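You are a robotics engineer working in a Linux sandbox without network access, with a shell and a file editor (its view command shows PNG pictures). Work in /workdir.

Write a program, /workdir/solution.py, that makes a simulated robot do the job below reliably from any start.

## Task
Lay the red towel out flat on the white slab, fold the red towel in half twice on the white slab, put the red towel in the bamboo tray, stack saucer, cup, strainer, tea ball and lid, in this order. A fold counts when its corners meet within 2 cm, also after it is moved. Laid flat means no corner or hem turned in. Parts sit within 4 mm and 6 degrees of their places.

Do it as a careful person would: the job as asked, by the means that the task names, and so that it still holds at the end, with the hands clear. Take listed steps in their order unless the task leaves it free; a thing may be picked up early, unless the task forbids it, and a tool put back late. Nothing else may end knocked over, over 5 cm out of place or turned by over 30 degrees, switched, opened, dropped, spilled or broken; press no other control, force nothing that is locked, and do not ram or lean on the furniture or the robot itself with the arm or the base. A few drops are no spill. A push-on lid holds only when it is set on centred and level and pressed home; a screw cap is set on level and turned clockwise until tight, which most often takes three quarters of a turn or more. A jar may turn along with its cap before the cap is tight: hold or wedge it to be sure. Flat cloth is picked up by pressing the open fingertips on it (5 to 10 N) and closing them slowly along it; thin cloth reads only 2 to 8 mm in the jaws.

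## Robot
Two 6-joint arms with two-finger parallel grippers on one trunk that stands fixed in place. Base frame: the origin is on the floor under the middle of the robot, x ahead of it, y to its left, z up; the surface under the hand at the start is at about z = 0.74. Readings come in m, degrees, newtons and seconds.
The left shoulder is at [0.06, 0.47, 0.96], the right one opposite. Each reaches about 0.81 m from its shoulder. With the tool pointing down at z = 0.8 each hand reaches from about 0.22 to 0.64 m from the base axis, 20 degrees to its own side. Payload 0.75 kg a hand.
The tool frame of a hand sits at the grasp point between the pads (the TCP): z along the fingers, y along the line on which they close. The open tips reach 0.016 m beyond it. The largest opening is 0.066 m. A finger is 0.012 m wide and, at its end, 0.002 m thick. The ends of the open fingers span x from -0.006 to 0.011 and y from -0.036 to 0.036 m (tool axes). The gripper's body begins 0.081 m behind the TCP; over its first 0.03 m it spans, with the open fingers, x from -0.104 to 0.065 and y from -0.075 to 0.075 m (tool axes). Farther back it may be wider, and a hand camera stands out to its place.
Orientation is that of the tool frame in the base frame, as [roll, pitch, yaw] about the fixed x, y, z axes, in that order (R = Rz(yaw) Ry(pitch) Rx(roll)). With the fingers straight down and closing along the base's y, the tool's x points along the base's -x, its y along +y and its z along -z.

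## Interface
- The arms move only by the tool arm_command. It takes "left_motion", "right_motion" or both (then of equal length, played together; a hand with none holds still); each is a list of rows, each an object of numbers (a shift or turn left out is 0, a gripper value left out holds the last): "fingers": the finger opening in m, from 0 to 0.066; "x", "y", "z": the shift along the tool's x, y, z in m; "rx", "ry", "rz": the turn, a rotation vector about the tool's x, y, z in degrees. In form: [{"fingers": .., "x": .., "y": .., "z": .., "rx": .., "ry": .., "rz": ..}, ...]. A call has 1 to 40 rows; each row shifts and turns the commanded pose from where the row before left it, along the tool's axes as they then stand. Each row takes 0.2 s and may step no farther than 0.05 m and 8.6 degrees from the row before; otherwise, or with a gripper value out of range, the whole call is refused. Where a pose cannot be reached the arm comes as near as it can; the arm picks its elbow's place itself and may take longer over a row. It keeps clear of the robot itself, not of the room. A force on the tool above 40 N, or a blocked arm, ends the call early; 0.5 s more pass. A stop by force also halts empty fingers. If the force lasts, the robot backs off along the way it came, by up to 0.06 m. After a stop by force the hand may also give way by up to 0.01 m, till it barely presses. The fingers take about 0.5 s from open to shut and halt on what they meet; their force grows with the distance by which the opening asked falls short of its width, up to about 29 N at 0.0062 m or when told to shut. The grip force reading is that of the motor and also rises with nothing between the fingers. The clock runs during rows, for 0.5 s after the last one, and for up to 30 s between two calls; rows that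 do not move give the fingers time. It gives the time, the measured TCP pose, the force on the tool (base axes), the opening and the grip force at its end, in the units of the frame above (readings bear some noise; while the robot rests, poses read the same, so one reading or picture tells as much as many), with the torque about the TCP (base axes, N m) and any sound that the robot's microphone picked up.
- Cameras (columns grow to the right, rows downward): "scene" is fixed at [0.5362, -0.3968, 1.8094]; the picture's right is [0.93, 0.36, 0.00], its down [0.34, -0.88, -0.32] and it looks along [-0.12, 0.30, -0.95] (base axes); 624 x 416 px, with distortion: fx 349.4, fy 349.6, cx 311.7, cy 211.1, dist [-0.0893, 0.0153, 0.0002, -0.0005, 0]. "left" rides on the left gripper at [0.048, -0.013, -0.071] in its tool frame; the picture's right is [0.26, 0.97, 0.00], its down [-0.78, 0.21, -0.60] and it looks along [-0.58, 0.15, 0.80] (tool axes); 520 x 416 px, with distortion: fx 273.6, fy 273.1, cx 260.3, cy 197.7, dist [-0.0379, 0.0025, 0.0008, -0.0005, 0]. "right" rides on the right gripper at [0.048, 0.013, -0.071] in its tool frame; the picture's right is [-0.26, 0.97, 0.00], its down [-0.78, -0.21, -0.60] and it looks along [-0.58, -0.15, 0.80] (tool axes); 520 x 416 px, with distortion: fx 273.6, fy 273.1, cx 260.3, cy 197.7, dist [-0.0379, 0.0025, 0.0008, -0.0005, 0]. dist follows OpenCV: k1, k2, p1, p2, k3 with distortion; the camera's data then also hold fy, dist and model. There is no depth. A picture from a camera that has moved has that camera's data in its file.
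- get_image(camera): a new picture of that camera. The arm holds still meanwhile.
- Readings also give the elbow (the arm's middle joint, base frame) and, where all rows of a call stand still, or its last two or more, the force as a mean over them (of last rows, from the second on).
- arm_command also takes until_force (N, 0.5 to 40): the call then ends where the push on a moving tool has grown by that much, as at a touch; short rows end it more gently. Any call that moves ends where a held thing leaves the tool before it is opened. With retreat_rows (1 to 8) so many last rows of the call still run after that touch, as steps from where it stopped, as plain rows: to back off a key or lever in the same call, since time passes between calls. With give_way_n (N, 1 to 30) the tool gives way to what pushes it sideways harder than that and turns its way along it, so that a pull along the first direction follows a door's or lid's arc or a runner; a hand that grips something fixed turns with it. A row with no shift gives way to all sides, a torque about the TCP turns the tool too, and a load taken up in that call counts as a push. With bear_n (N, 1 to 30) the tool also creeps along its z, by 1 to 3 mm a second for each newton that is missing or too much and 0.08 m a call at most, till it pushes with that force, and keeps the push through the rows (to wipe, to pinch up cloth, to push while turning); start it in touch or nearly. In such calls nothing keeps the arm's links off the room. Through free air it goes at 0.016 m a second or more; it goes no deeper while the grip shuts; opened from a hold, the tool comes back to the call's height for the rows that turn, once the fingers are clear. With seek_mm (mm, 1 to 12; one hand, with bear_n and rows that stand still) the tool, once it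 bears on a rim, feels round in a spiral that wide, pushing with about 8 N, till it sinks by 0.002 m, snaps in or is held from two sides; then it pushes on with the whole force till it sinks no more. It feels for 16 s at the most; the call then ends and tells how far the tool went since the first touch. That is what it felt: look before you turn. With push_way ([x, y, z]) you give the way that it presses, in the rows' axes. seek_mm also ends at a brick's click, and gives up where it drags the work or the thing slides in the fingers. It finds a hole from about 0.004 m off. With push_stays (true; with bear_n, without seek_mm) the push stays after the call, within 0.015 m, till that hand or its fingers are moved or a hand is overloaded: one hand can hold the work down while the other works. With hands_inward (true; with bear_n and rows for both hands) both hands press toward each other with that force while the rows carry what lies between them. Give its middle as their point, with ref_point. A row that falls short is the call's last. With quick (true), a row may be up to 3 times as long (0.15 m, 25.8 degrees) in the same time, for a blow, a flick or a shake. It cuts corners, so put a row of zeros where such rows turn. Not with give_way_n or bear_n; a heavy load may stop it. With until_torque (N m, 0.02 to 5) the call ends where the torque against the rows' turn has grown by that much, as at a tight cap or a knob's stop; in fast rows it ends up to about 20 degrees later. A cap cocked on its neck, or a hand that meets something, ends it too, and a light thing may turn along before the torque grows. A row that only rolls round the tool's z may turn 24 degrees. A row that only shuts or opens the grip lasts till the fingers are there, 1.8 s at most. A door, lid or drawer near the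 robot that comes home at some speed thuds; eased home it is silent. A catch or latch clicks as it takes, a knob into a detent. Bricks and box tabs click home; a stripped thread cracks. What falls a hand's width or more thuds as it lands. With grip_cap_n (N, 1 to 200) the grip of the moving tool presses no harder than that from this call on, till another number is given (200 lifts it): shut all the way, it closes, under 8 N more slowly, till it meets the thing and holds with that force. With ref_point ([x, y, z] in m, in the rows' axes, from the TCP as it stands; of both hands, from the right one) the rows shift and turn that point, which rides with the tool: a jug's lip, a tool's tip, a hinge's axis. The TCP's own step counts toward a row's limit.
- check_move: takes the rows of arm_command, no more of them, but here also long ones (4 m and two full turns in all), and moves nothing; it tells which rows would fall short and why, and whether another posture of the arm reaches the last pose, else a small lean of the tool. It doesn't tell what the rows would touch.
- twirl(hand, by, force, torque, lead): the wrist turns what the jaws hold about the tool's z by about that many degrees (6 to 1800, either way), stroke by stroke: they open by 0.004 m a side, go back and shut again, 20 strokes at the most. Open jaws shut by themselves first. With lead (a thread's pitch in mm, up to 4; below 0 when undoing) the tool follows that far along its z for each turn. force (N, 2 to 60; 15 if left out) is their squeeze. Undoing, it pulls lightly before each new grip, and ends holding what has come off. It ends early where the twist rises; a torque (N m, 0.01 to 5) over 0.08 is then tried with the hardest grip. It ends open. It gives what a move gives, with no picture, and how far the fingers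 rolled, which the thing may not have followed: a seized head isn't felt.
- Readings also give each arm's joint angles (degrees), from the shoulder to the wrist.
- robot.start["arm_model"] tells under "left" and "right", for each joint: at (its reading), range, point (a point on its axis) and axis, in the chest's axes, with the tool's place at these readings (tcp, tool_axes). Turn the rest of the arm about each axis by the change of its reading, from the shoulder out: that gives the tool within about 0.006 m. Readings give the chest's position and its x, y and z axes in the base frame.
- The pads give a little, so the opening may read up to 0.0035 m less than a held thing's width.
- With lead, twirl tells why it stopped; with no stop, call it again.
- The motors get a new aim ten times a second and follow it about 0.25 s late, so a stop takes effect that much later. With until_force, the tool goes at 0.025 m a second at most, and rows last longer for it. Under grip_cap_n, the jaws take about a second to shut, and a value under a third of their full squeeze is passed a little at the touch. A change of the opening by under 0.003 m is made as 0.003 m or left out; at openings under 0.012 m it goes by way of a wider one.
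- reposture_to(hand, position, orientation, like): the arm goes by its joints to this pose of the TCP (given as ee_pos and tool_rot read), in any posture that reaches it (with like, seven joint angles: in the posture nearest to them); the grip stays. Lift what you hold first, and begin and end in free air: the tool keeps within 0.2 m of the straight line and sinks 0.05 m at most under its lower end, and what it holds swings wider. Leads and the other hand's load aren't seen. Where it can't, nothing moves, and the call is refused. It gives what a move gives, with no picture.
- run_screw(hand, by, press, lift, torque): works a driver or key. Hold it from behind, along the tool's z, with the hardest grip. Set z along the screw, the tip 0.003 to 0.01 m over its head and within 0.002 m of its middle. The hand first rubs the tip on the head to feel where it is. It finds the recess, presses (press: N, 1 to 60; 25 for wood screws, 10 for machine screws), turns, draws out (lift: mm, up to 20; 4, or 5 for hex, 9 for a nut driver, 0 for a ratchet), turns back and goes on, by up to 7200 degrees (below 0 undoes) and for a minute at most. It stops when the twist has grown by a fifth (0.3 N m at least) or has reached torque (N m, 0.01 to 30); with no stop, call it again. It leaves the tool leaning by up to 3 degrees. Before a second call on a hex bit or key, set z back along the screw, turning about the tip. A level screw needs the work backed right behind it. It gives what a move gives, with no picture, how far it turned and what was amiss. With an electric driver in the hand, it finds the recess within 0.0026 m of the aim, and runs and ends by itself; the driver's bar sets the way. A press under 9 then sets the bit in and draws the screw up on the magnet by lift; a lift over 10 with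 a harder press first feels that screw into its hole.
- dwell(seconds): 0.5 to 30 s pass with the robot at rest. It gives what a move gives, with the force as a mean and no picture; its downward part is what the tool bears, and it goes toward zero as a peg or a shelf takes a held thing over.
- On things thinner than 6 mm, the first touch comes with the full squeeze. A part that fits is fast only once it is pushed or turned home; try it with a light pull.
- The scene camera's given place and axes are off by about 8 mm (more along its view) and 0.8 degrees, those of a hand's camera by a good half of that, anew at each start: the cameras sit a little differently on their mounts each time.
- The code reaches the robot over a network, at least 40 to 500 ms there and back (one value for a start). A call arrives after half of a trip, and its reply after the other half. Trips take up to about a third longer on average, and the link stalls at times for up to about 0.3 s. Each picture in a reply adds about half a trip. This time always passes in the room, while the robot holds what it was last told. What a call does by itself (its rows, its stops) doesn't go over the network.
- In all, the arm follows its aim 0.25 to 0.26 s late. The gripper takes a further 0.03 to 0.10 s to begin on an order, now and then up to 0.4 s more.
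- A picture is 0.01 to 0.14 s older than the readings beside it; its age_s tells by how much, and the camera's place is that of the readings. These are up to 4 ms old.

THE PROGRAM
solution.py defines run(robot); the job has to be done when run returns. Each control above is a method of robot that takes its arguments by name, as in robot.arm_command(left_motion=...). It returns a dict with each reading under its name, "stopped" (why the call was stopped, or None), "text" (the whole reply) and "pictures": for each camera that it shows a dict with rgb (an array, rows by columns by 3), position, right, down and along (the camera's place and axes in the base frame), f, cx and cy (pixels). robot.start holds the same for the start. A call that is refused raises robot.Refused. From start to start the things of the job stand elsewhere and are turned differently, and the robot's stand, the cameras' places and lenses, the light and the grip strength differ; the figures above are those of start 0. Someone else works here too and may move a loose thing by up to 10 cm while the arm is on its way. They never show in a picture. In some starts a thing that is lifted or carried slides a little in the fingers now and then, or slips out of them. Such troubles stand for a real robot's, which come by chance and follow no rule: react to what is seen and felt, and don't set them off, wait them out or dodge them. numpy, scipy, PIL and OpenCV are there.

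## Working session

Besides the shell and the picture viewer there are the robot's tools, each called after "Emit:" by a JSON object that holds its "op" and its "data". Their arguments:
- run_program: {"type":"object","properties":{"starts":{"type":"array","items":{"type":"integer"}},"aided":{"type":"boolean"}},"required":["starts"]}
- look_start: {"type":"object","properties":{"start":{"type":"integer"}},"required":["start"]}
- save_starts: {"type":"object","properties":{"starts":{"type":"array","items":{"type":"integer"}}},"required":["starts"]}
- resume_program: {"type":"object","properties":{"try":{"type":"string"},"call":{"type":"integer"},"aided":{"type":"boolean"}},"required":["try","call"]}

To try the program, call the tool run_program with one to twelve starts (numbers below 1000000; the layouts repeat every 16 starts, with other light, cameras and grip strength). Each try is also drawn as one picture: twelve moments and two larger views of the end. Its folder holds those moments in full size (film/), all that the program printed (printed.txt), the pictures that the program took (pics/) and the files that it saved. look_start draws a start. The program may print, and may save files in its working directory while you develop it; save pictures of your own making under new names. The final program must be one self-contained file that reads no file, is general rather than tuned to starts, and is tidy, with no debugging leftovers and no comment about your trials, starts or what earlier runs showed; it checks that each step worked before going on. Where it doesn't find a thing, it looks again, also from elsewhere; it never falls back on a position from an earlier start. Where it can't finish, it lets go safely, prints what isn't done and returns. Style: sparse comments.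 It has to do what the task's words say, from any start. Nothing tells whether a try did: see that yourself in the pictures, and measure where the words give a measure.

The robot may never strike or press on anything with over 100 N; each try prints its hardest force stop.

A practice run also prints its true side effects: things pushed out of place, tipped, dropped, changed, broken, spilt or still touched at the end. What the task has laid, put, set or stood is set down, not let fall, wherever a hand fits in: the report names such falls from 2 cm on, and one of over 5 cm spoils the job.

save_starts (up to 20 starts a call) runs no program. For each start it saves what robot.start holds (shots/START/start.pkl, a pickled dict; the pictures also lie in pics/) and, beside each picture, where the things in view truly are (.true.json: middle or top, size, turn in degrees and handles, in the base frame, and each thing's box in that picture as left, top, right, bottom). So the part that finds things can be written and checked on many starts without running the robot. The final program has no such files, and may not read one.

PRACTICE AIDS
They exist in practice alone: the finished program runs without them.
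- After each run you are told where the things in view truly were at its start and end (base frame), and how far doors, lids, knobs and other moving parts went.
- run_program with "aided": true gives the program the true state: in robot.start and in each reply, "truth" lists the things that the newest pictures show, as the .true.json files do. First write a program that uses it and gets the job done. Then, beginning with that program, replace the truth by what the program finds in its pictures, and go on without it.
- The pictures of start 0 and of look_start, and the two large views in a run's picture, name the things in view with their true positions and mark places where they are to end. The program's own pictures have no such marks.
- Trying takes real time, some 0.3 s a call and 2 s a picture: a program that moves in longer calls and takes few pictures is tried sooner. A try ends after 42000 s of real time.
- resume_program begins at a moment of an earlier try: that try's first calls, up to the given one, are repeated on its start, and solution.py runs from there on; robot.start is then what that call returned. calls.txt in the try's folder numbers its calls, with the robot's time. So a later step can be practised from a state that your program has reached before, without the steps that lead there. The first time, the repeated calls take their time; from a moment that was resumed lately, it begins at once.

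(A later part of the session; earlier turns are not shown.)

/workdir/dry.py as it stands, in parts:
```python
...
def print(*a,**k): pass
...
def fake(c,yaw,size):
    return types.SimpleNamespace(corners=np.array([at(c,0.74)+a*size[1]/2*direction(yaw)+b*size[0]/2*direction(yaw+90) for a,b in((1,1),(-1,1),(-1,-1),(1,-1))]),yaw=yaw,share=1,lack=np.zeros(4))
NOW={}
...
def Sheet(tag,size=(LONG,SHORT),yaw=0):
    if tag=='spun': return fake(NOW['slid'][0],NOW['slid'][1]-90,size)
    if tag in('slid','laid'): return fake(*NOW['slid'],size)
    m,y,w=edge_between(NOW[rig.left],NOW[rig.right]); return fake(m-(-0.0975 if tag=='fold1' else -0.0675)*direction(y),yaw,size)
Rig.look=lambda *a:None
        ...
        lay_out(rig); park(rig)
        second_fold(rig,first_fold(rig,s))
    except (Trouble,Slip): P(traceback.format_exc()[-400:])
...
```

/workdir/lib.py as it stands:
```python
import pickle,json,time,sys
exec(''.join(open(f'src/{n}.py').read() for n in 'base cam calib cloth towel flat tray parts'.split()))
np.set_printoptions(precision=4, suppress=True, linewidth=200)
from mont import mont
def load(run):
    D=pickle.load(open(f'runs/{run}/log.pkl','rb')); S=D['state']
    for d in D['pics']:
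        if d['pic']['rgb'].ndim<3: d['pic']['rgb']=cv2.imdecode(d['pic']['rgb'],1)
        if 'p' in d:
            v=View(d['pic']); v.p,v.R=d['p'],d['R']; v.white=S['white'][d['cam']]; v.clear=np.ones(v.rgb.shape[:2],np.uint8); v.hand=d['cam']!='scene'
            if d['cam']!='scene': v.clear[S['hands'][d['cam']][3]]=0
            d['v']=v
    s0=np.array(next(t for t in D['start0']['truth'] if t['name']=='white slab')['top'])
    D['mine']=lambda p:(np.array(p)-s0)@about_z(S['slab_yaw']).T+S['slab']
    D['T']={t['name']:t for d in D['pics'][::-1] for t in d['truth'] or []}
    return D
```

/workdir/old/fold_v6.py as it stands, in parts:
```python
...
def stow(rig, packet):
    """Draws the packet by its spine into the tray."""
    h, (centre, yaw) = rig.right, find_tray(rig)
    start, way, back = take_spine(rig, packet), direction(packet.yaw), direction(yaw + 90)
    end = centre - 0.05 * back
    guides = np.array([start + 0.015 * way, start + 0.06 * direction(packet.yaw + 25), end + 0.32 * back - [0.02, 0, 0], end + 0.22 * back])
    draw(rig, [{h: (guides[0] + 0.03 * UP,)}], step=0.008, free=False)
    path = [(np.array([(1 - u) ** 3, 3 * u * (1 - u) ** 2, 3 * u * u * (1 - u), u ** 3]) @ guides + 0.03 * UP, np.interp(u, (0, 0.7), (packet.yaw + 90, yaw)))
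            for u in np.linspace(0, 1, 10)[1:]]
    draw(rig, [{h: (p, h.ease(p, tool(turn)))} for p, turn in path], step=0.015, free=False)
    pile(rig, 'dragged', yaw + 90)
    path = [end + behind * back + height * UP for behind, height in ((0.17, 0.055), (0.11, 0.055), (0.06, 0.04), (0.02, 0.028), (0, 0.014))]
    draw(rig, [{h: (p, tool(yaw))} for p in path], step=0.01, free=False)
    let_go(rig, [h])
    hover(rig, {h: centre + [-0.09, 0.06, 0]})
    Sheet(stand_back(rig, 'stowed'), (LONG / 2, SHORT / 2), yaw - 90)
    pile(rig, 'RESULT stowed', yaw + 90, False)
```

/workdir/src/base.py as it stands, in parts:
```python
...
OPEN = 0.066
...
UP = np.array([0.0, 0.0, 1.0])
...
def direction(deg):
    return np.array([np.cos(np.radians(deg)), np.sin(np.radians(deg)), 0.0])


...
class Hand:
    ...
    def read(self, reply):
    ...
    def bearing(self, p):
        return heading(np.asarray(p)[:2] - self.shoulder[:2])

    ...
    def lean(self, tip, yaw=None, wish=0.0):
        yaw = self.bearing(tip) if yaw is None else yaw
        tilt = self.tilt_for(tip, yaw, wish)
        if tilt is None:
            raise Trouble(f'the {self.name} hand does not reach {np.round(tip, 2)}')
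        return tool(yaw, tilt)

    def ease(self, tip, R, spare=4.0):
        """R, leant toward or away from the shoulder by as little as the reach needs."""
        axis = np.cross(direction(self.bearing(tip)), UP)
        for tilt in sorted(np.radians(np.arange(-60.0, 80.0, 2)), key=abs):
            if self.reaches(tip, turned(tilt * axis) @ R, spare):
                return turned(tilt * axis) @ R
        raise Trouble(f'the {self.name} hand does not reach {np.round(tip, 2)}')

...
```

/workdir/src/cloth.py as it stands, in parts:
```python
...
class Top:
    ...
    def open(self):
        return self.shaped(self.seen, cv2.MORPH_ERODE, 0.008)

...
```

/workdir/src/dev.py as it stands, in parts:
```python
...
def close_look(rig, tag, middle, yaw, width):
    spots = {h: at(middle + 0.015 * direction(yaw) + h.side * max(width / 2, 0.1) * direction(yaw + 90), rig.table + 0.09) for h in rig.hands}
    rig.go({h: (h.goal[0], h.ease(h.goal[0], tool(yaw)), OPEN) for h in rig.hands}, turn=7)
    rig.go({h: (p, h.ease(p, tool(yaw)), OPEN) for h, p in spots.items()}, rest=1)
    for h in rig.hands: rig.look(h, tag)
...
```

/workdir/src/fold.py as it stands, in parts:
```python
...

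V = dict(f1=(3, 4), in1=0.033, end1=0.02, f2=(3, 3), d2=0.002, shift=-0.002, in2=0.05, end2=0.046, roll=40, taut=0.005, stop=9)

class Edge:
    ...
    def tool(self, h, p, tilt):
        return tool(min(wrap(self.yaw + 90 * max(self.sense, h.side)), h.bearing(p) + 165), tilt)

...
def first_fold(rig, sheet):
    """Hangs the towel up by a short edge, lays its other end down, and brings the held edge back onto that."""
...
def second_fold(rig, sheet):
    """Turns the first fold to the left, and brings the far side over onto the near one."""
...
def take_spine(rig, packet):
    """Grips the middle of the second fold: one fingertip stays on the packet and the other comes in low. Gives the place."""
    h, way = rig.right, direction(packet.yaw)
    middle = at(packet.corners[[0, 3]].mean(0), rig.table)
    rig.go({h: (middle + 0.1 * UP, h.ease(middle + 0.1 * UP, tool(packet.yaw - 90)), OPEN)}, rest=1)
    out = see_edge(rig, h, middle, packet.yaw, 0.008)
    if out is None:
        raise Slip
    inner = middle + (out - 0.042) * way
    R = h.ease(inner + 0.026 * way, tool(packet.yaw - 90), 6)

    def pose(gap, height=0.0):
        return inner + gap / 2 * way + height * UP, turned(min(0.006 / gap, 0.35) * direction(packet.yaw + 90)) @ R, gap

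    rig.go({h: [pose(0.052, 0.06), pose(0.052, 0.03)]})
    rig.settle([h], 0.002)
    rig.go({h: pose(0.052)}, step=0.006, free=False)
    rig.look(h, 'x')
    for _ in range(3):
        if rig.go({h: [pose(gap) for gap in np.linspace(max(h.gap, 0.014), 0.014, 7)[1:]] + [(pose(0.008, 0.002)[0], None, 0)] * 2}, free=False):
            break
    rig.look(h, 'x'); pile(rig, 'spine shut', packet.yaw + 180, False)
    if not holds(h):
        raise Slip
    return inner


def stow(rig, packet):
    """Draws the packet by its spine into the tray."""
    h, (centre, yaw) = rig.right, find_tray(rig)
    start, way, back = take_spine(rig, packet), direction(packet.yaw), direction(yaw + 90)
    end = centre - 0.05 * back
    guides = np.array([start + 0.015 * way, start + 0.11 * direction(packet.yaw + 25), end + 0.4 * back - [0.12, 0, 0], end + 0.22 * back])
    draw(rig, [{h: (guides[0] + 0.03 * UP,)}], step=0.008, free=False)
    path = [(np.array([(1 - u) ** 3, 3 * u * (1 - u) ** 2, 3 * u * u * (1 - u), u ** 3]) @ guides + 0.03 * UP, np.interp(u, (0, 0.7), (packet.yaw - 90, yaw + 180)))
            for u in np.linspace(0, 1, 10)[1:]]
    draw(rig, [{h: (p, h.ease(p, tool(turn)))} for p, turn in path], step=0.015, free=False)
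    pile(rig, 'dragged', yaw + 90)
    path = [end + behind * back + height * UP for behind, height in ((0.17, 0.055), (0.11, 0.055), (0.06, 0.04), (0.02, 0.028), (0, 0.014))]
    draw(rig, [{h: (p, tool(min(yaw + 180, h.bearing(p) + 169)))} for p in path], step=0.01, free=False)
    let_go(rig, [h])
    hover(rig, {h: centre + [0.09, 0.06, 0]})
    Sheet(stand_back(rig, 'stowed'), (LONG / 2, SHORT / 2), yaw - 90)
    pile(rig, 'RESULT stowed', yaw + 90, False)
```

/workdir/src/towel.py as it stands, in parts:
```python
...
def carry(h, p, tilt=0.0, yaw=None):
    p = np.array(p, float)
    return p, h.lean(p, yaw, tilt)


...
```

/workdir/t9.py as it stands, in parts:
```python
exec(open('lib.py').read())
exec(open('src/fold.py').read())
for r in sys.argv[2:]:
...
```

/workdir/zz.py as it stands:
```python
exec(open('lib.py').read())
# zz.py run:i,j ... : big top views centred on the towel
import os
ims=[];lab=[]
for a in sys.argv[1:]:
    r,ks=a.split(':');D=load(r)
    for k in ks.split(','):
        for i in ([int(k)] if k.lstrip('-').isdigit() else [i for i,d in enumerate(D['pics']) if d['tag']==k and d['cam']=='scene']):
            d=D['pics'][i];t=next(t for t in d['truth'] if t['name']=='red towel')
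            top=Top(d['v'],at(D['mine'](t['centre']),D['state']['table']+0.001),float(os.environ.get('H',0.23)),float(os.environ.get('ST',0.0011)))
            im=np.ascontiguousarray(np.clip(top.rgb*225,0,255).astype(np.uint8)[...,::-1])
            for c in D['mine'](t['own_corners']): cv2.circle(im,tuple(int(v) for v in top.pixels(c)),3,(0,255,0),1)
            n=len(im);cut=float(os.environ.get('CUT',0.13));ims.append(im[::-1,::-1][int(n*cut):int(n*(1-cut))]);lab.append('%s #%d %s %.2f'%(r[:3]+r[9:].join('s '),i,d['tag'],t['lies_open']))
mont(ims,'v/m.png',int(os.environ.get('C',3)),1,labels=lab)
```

View /workdir/v/m.png

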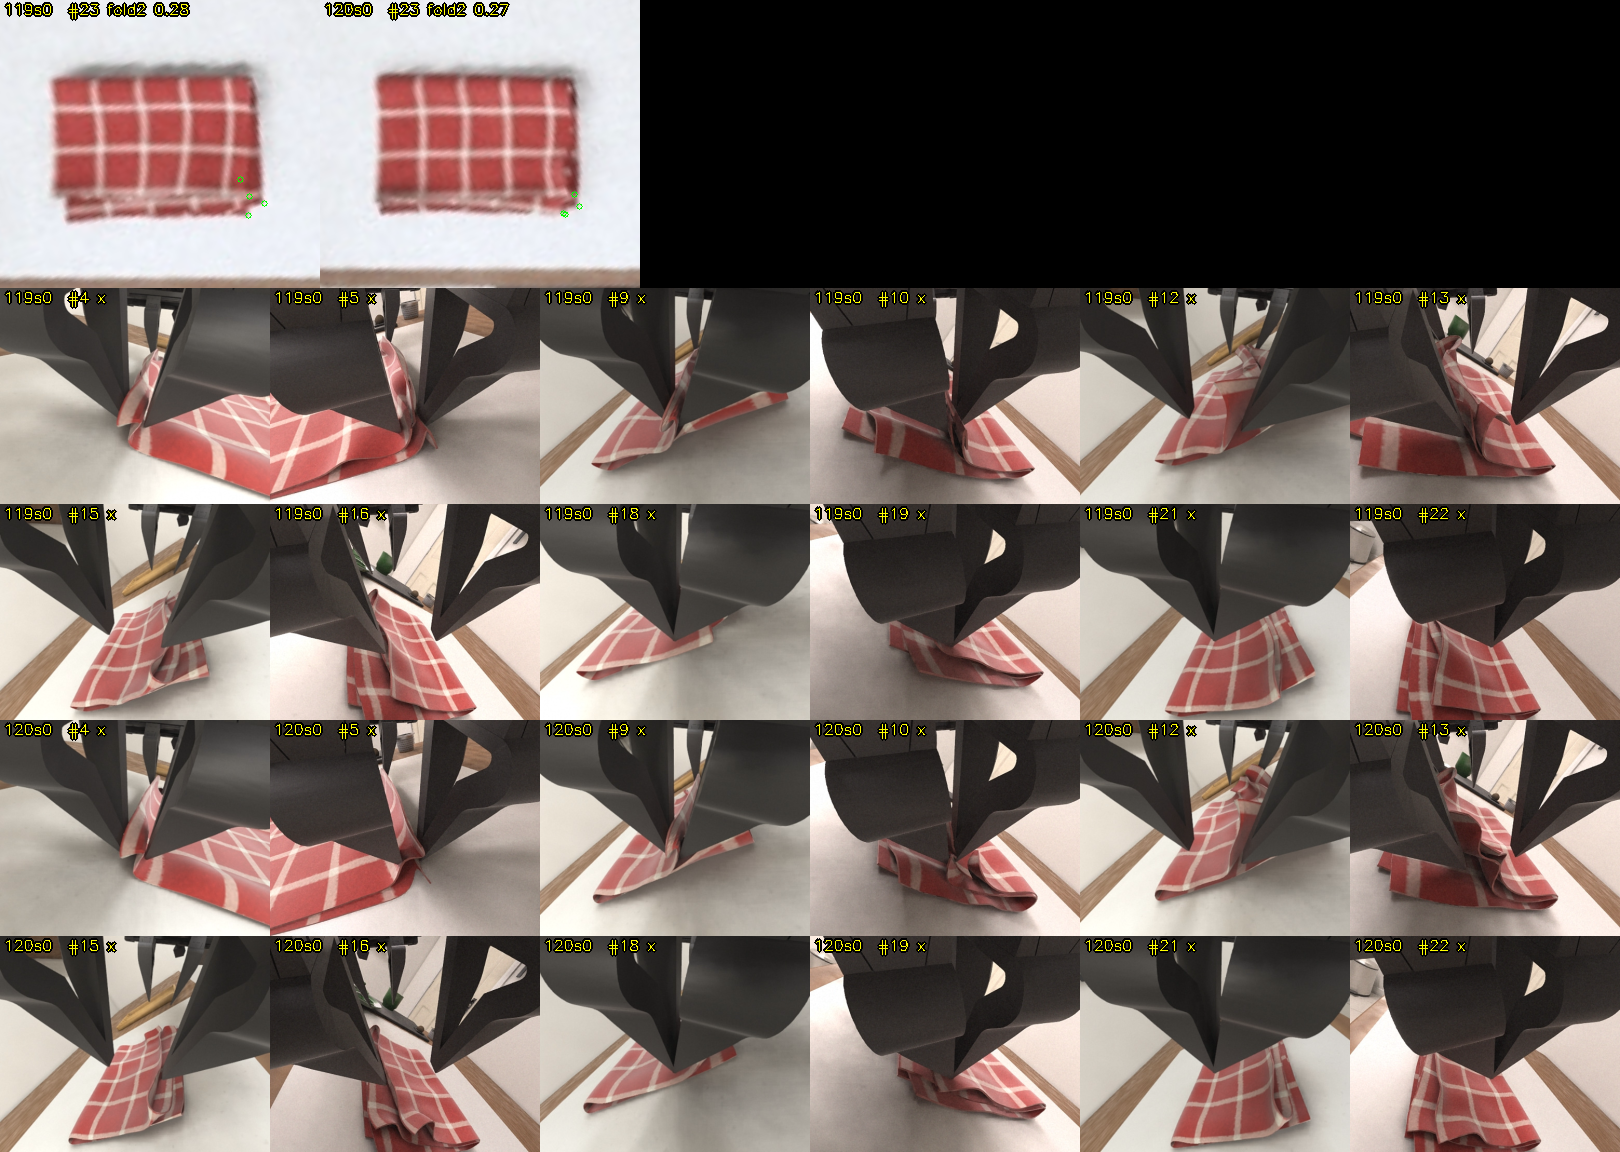

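```bash
cd /workdir; python3 - <<'E'
s=open('src/fold.py').read()
s=s.replace("shift=-0.002, in2=0.05, end2=0.046","shift=-0.01, in2=0.04, end2=0.032")
s=s.replace("h.ease(middle + 0.1 * UP, tool(packet.yaw - 90)), OPEN)","h.lean(middle + 0.1 * UP, packet.yaw + 90), OPEN)")
s=s.replace("R = h.ease(inner + 0.026 * way, tool(packet.yaw - 90), 6)","R = h.lean(inner + 0.075 * way, packet.yaw + 90)")
s=s.replace("start + 0.11 * direction(packet.yaw + 25), end + 0.4 * back - [0.12, 0, 0], end","start + 0.11 * direction(packet.yaw - 25), end + 0.36 * back + [0.03, 0, 0], end")
s=s.replace("(packet.yaw - 90, yaw + 180)))","(packet.yaw + 90, yaw)))")
s=s.replace("(p, h.ease(p, tool(turn)))} for p, turn in path]","carry(h, p, 0, turn)} for p, turn in path]").replace("tool(min(yaw + 180, h.bearing(p) + 169)))","tool(yaw))")
open('src/fold.py','w').write(s)
s=open('dry.py').read()
s=s.replace("        second_fold(rig,first_fold(rig,s))","        stow(rig,second_fold(rig,first_fold(rig,s)))")
s=s.replace("    m,y,w=edge_between","    if tag=='fold2': return fake([0.38+0.3*(rig.slab[0]-0.448),NOW['slid'][0][1]],0,size)\n    m,y,w=edge_between")
open('dry.py','w').write(s)
E
python3 dry.py | grep -E "==|stow|Err|Troub"; cat sum.sh; for s in 1 5 10; do echo == $s; grep -E "sheet|swept|corner [0-9]|failed|RESULT|taut" runs/087_start$s/mine.txt | cut -c1-130; done; ls runs | grep ^087
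```

```text
== 0.448 -0.02 0.24
== 0.448 0.03 0.145
== 0.448 0.08 0.2
== 0.498 -0.07 0.23
== 0.498 0.03 0.24
#!/bin/bash
# sum.sh run [starts]: one line per start
r=$1; shift
for d in $(if [ $# -gt 0 ]; then for s in "$@"; do echo /workdir/runs/${r}_start$s; done; else ls -d /workdir/runs/${r}_start* | sort -V; fi); do echo "== ${d##*start}: $(grep -E "  end |taut|SLIP|!!|swept|pinch|reach|\[state|\[laid|\[slid|failed|   corner [0-9]" $d/mine.txt | grep -v "^  \[taut" | sed -E 's/array//g; s/ t=[0-9]+\] \[\[.*\]\] open//; s/ top .*//; s/end \[[^]]*\] T( c. [0-9]+).*/E\1/; s/pinch (.)[^t]*t.*tilt ([0-9]+).*gap 0\.0([0-9.]*).*/\1\2g\3/; s/SLIP.*/SLIP/; s/T c/c/g; s/swept ([0-9]).*/S\1/; s/\[laid//; s/corner ([0-9]) \[\(([0-9.]+).*/k\1:\2/; s/corner ([0-9]) \[\]/k\1:-/' | cut -c1-40 | tr -d "'\n" | tr -s ' ')"; done
== 1
  taut 0.405 ['T c0 20', 'T c2 36']
  taut 0.420 ['T c0 30', 'T c2 37']
  taut 0.326 ['T c0 31', 'T c1 20']
   sheet 0.639 yaw 12 [148. 105. 144.  83.] [148.  30.  68.  19.] [15. 24.  9.  8.]
   sheet 0.624 yaw -1 [126. 105. 133.  74.] [140.  49.  57.  14.] [ 4. 13. 18. 15.]
  swept 1 [2.6 4.4 4.5] [ 2.  -4.7  3.7]
   sheet 0.665 yaw -6 [133. 110. 149.  96.] [138.  40.  71.   2.] [ 5. 23.  8. 17.]
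  swept 2 [ 2.4 -2.5  1.8] [0. 0. 0.]
   sheet 0.733 yaw -3 [132. 110. 129.  95.] [135.  28.  47.   1.] [ 7. 19. 18. 14.]
  swept 0 [-0.3 -0.6  3. ] [ 2.6  3.2 -2.4]
   sheet 0.716 yaw -4 [131. 113. 134.  87.] [126.  31.  50.  16.] [ 7. 23. 20. 17.]
  swept 2 [ 1.  -1.5  2. ] [0. 0. 0.]
   sheet 0.721 yaw -2 [138. 111. 129.  95.] [116.  29.  48.  23.] [18. 22. 18.  9.]
  taut 0.300 ['T c3 18', 'T c2 25']
   sheet 0.811 yaw -2 [112. 129. 116. 100.] [103.  12.  53.   1.] [ 4. 30. 12. 19.]
  swept 1 [3.4 2.8 4.3] [ 2.6 -9.2  1.7]
   sheet 0.873 yaw -1 [109. 105.  84.  98.] [44. 24. 21. -2.] [ 5. 16.  8. 10.]
  swept 1 [ 1.  -0.5  4.1] [ 1.4 -6.2  1.9]
   sheet 0.877 yaw -2 [115. 104.  85.  96.] [45. 22. 21. -4.] [ 4. 15.  7.  9.]
  swept 2 [ 2.3 -0.7  2.4] [0. 0. 0.]
   sheet 0.910 yaw -2 [107. 101.  83. 102.] [42.  5. 16. -2.] [ 4. 11.  5.  7.]
  swept 1 [2.2 3.4 4.1] [ 0.6 -6.5  2.2]
   sheet 0.906 yaw -3 [107.  99.  79. 100.] [41.  7. 16. -4.] [ 5. 12.  5.  7.]
   sheet 0.845 yaw -3 [114.  99.  82. 103.] [56.  7. 38. -2.] [5. 6. 3. 8.]
  swept 0 [0.6 0.9 2.8] [-0.6  2.8 -2.8]
   sheet 0.849 yaw -3 [104. 106.  88.  89.] [44.  4. 35.  6.] [6. 7. 6. 9.]
  swept 3 [ 3.1 -0.2  2.8] [-5.1 14.1  0.4]
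   sheet 0.850 yaw -0 [105. 100.  91. 102.] [44.  9. 34. 14.] [6. 5. 3. 5.]
  flatten failed
  taut 0.425 ['T c0 33', 'T c2 26']
  taut 0.303 ['T c0 33', 'T c1 3']
   sheet 0.742 yaw 4 [135. 144.  99.  94.] [97. 45. 19. 35.] [39. 11. 10. 16.]
   sheet 0.734 yaw -5 [141.  81.  86.  92.] [85. 46. 20. 34.] [31. 25. 10. 12.]
  swept 1 [1.4 1.8 4.5] [-0.2 -2.7  2. ]
   sheet 0.845 yaw -4 [149. 129.  99.  88.] [47. 45. 12. 33.] [18.  6.  4. 15.]
  swept 0 [0.5 1.4 2.3] [1.5 2.4 1.9]
   sheet 0.908 yaw -4 [154. 136. 103.  88.] [44. 23.  5. 38.] [23. 17.  8.  9.]
  swept 1 [2.8 1.2 4.1] [ 2.5 -8.4  1.2]
   sheet 0.825 yaw -4 [151. 120. 103.  89.] [72. 37. 20. 21.] [29. 18.  3. 13.]
  taut 0.300 ['T c3 19', 'T c2 16']
   sheet 0.829 yaw -5 [104. 149.  93. 100.] [58. 24. 48.  1.] [20.  8.  4.  7.]
  swept 1 [2.1 3.7 4.4] [-0.5 -3.   0.3]
   sheet 0.920 yaw -5 [109. 121.  86. 100.] [28. 14. 17. -3.] [ 6. 12.  5.  5.]
   sheet 0.863 yaw -2 [101. 127.  85.  96.] [34. 13. 35.  6.] [ 5. 11.  5. 15.]
  swept 1 [3.9 2.5 4.6] [-1.4 -0.5  2.8]
   sheet 0.872 yaw -2 [102. 106.  94.  95.] [24. 10. 38. -2.] [ 3. 10.  4. 12.]
  swept 2 [ 2.5 -0.8  1.6] [ 2.9  5.1 -0.1]
   sheet 0.881 yaw -1 [102. 109.  92.  98.] [26. 14. 33. -4.] [ 3. 10.  4.  9.]
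  swept 1 [4.2 3.6 4.7] [ 1.1 -7.   1.9]
   sheet 0.870 yaw 0 [100.  96.  97.  89.] [ 9. 21. 36.  0.] [ 6. 15.  3. 10.]
  swept 1 [2.6 3.7 4.3] [ 1.7 -4.9  2. ]
   sheet 0.883 yaw -2 [104.  99.  93.  89.] [10. 16. 37. -1.] [ 4. 14.  4.  8.]
  swept 3 [-1.7 -1.8  2.5] [-6.3 12.9  1.7]
   sheet 0.851 yaw 3 [100. 108.  93.  93.] [10.  9. 20. 29.] [ 5.  9.  5. 34.]
  swept 0 [1.2 1.  2.6] [ 2.3 -4.1  4.9]
   sheet 0.885 yaw 3 [ 97. 108.  97. 101.] [24.  3. 18. 14.] [ 4.  8.  6. 18.]
   sheet 0.872 yaw 1 [101. 104. 104.  93.] [36.  4. 16.  8.] [12.  7.  6. 20.]
  flatten failed
RESULT out of time
== 5
  taut 0.436 ['T c0 17', 'T c2 9']
  taut 0.353 ['T c3 35', 'T c2 10']
   sheet 0.762 yaw 6 [ 97. 151.  97. 128.] [91. 29. 82. -2.] [25. 20.  5. 18.]
   sheet 0.744 yaw 2 [ 97. 149.  98. 128.] [93. 32. 81.  5.] [23. 22.  5. 18.]
  swept 1 [2.9 0.8 2.9] [ 2.2 -1.6 -0.5]
   sheet 0.781 yaw 1 [ 97.  94. 109. 135.] [ 35.  10. 102.   1.] [ 2. 10. 10. 19.]
  swept 2 [ 2.4 -0.7  2.7] [2.1 5.2 1. ]
   sheet 0.721 yaw 3 [102. 100.  83. 120.] [38. 80. 26. -4.] [14. 65.  3. 18.]
  taut 0.341 ['T c0 22', 'T c1 17']
   sheet 0.884 yaw 1 [115.  65. 134. 101.] [56. 18. 25. 16.] [21.  6.  9. 31.]
  swept 1 [2.9 1.  3.3] [ 0.  -2.1 -0.6]
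   sheet 0.891 yaw 0 [118.  61. 127.  97.] [42. 23. 28. 14.] [ 4.  8.  9. 27.]
  swept 2 [2.6 2.3 2.4] [1.8 5.7 2.5]
   sheet 0.988 yaw 4 [125.  83. 137.  99.] [27.  5. 18. 10.] [ 4.  4. 11. 28.]
  swept 2 [ 2.2 -0.1  2.8] [3.2 4.9 3.6]
   sheet 1.001 yaw 6 [132.  96. 117. 104.] [28. -1. 18.  6.] [ 4. 14.  6. 29.]
   sheet 0.972 yaw -2 [131.  87. 117.  94.] [31.  0. 19. 17.] [ 5.  8.  6. 25.]
  swept 0 [1.9 2.9 3.3] [ 3.6 -1.7  0.3]
   sheet 0.949 yaw -4 [164.  85. 122.  89.] [20.  4. 14. 30.] [15.  8.  8. 17.]
  flatten failed
  taut 0.427 ['T c3 30', 'T c1 30']
  taut 0.323 ['T c3 29', 'T c2 3']
   sheet 0.827 yaw 5 [ 74. 105. 108. 107.] [65. 10. 34.  3.] [7. 5. 6. 5.]
   sheet 0.847 yaw 2 [ 59. 100. 106. 105.] [44.  2. 35. 16.] [ 8. 10.  4. 13.]
  swept 1 [ 2.5 -0.6  3. ] [ 0.9 -1.   1. ]
   sheet 0.986 yaw 3 [ 89. 104.  99. 109.] [-4. 21. 11.  2.] [11. 10.  6.  6.]
  swept 2 [ 3.5 -2.4  2.5] [2.7 4.1 1.2]
   sheet 0.933 yaw 3 [ 88. 132.  91. 113.] [25. 22. -0.  4.] [ 6. 10.  4.  5.]
  taut 0.343 ['T c0 15', 'T c1 7']
   sheet 0.808 yaw 2 [147. 107.  95.  93.] [77. 13. 31. 30.] [20.  5.  4. 19.]
   sheet 0.805 yaw -2 [145.  92. 102.  95.] [76. 10. 42. 36.] [24.  9.  3. 19.]
  swept 0 [1.5 1.5 3.4] [ 1.6 -2.3  0.6]
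   sheet 0.847 yaw -3 [166. 111.  98.  91.] [59.  6. 35. 31.] [15.  7.  7. 18.]
  swept 1 [1.3 1.6 2.9] [-1.7 -2.3  1.8]
   sheet 0.980 yaw -1 [165.  87. 120. 101.] [20.  7. 15. 16.] [15.  9.  5. 16.]
  swept 0 [1.8 2.8 3.3] [4.9 0.9 1.2]
   sheet 0.956 yaw -4 [157.  88. 124.  96.] [28.  7. 11. 29.] [12. 14. 11. 18.]
  flatten failed
RESULT out of time
== 10
  taut 0.430 ['T c2 25', 'T c0 26']
  taut 0.339 ['T c1 5', 'T c0 24']
   sheet 0.795 yaw 1 [ 91. 115.  29.  96.] [31. 18. 83. -1.] [ 9. 16. 24. 15.]
   sheet 0.780 yaw 6 [ 85. 117.  52.  98.] [36. 13. 84. -2.] [ 9. 17. 24. 11.]
  swept 2 [ 2.2 -2.   2.2] [-0.7  3.2  1.7]
   sheet 0.936 yaw 6 [ 90.  91.  95. 105.] [ 4.  8. 38.  3.] [ 5.  5. 12. 11.]
  swept 2 [ 2.3 -0.5  2.2] [-0.2  5.1  1. ]
   sheet 0.941 yaw 7 [ 95.  89.  96. 106.] [ 5. 11. 22.  1.] [ 5.  7. 11.  7.]
  swept 2 [ 2.5 -0.6  2.2] [1.1 3.1 1.8]
   sheet 0.951 yaw 8 [ 92.  90.  98. 103.] [ 4. 10. 18.  2.] [ 5.  7. 12.  5.]
  swept 1 [3.4 1.6 2.9] [-0.8 -1.  -0.5]
   sheet 0.980 yaw 5 [ 91.  84.  85. 106.] [-8.  3. 16.  0.] [ 3. 11.  9.  6.]
   corner 0 [(0.5, array([0.3, 0.3, 0. , 0.3, 0.3]), 'T c2 4')]
   corner 2 [(4.3, array([1.1, 0.9, 0.2, 0.4, 0.4]), 'T c0 5')]
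   corner 1 [(1.7, array([0.1, 0.2, 0.1, 0.2, 0.3]), 'T c1 7')]
   corner 3 [(0.6, array([0.3, 0.4, 0. , 0.1, 0.3]), 'T c3 3')]
   sheet 0.982 yaw 3 [87. 89. 85. 95.] [-2. -1. 22. -1.] [ 4.  3. 13.  5.]
RESULT flat 0.95 0.753 293.7
   sheet 0.891 yaw 25 [92. 87. 92. 95.] [-3.  2. 81.  2.] [ 6.  6. 11. 13.]
RESULT slip ['                                    ~~~~~~~~~~^^^^^^^^^^^^', '    apart = peel(rig, take_edge(rig, turn_for_folding(
087_start0
087_start1
087_start10
087_start11
087_start12
087_start2
087_start3
087_start4
087_start5
087_start6
087_start7
087_start8
```

```bash
cd /workdir; python3 - <<'E' > /tmp/args
from lib import load
o=[]
for s in (0,1,2,3,4,5,6,7,8,10,11):
    d=load(f'087_start{s}'); P=d['pics']; ks=[]; last=None
    for i,p in enumerate(P):
        if p['tag']=='taut' and last is not None: ks.append(last); last=None
        if p['tag']=='laid':
            if last is None: ks.append(i)
            last=i
        if p['tag']=='slid': break
    if last is not None: ks.append(last)
    o.append(f'087_start{s}:'+','.join(map(str,ks[:8])))
print(' '.join(o))
E
H=0.25 ST=0.0025 C=8 CUT=0.13 python3 zz.py $(cat /tmp/args)
```

```text
(no output)
```

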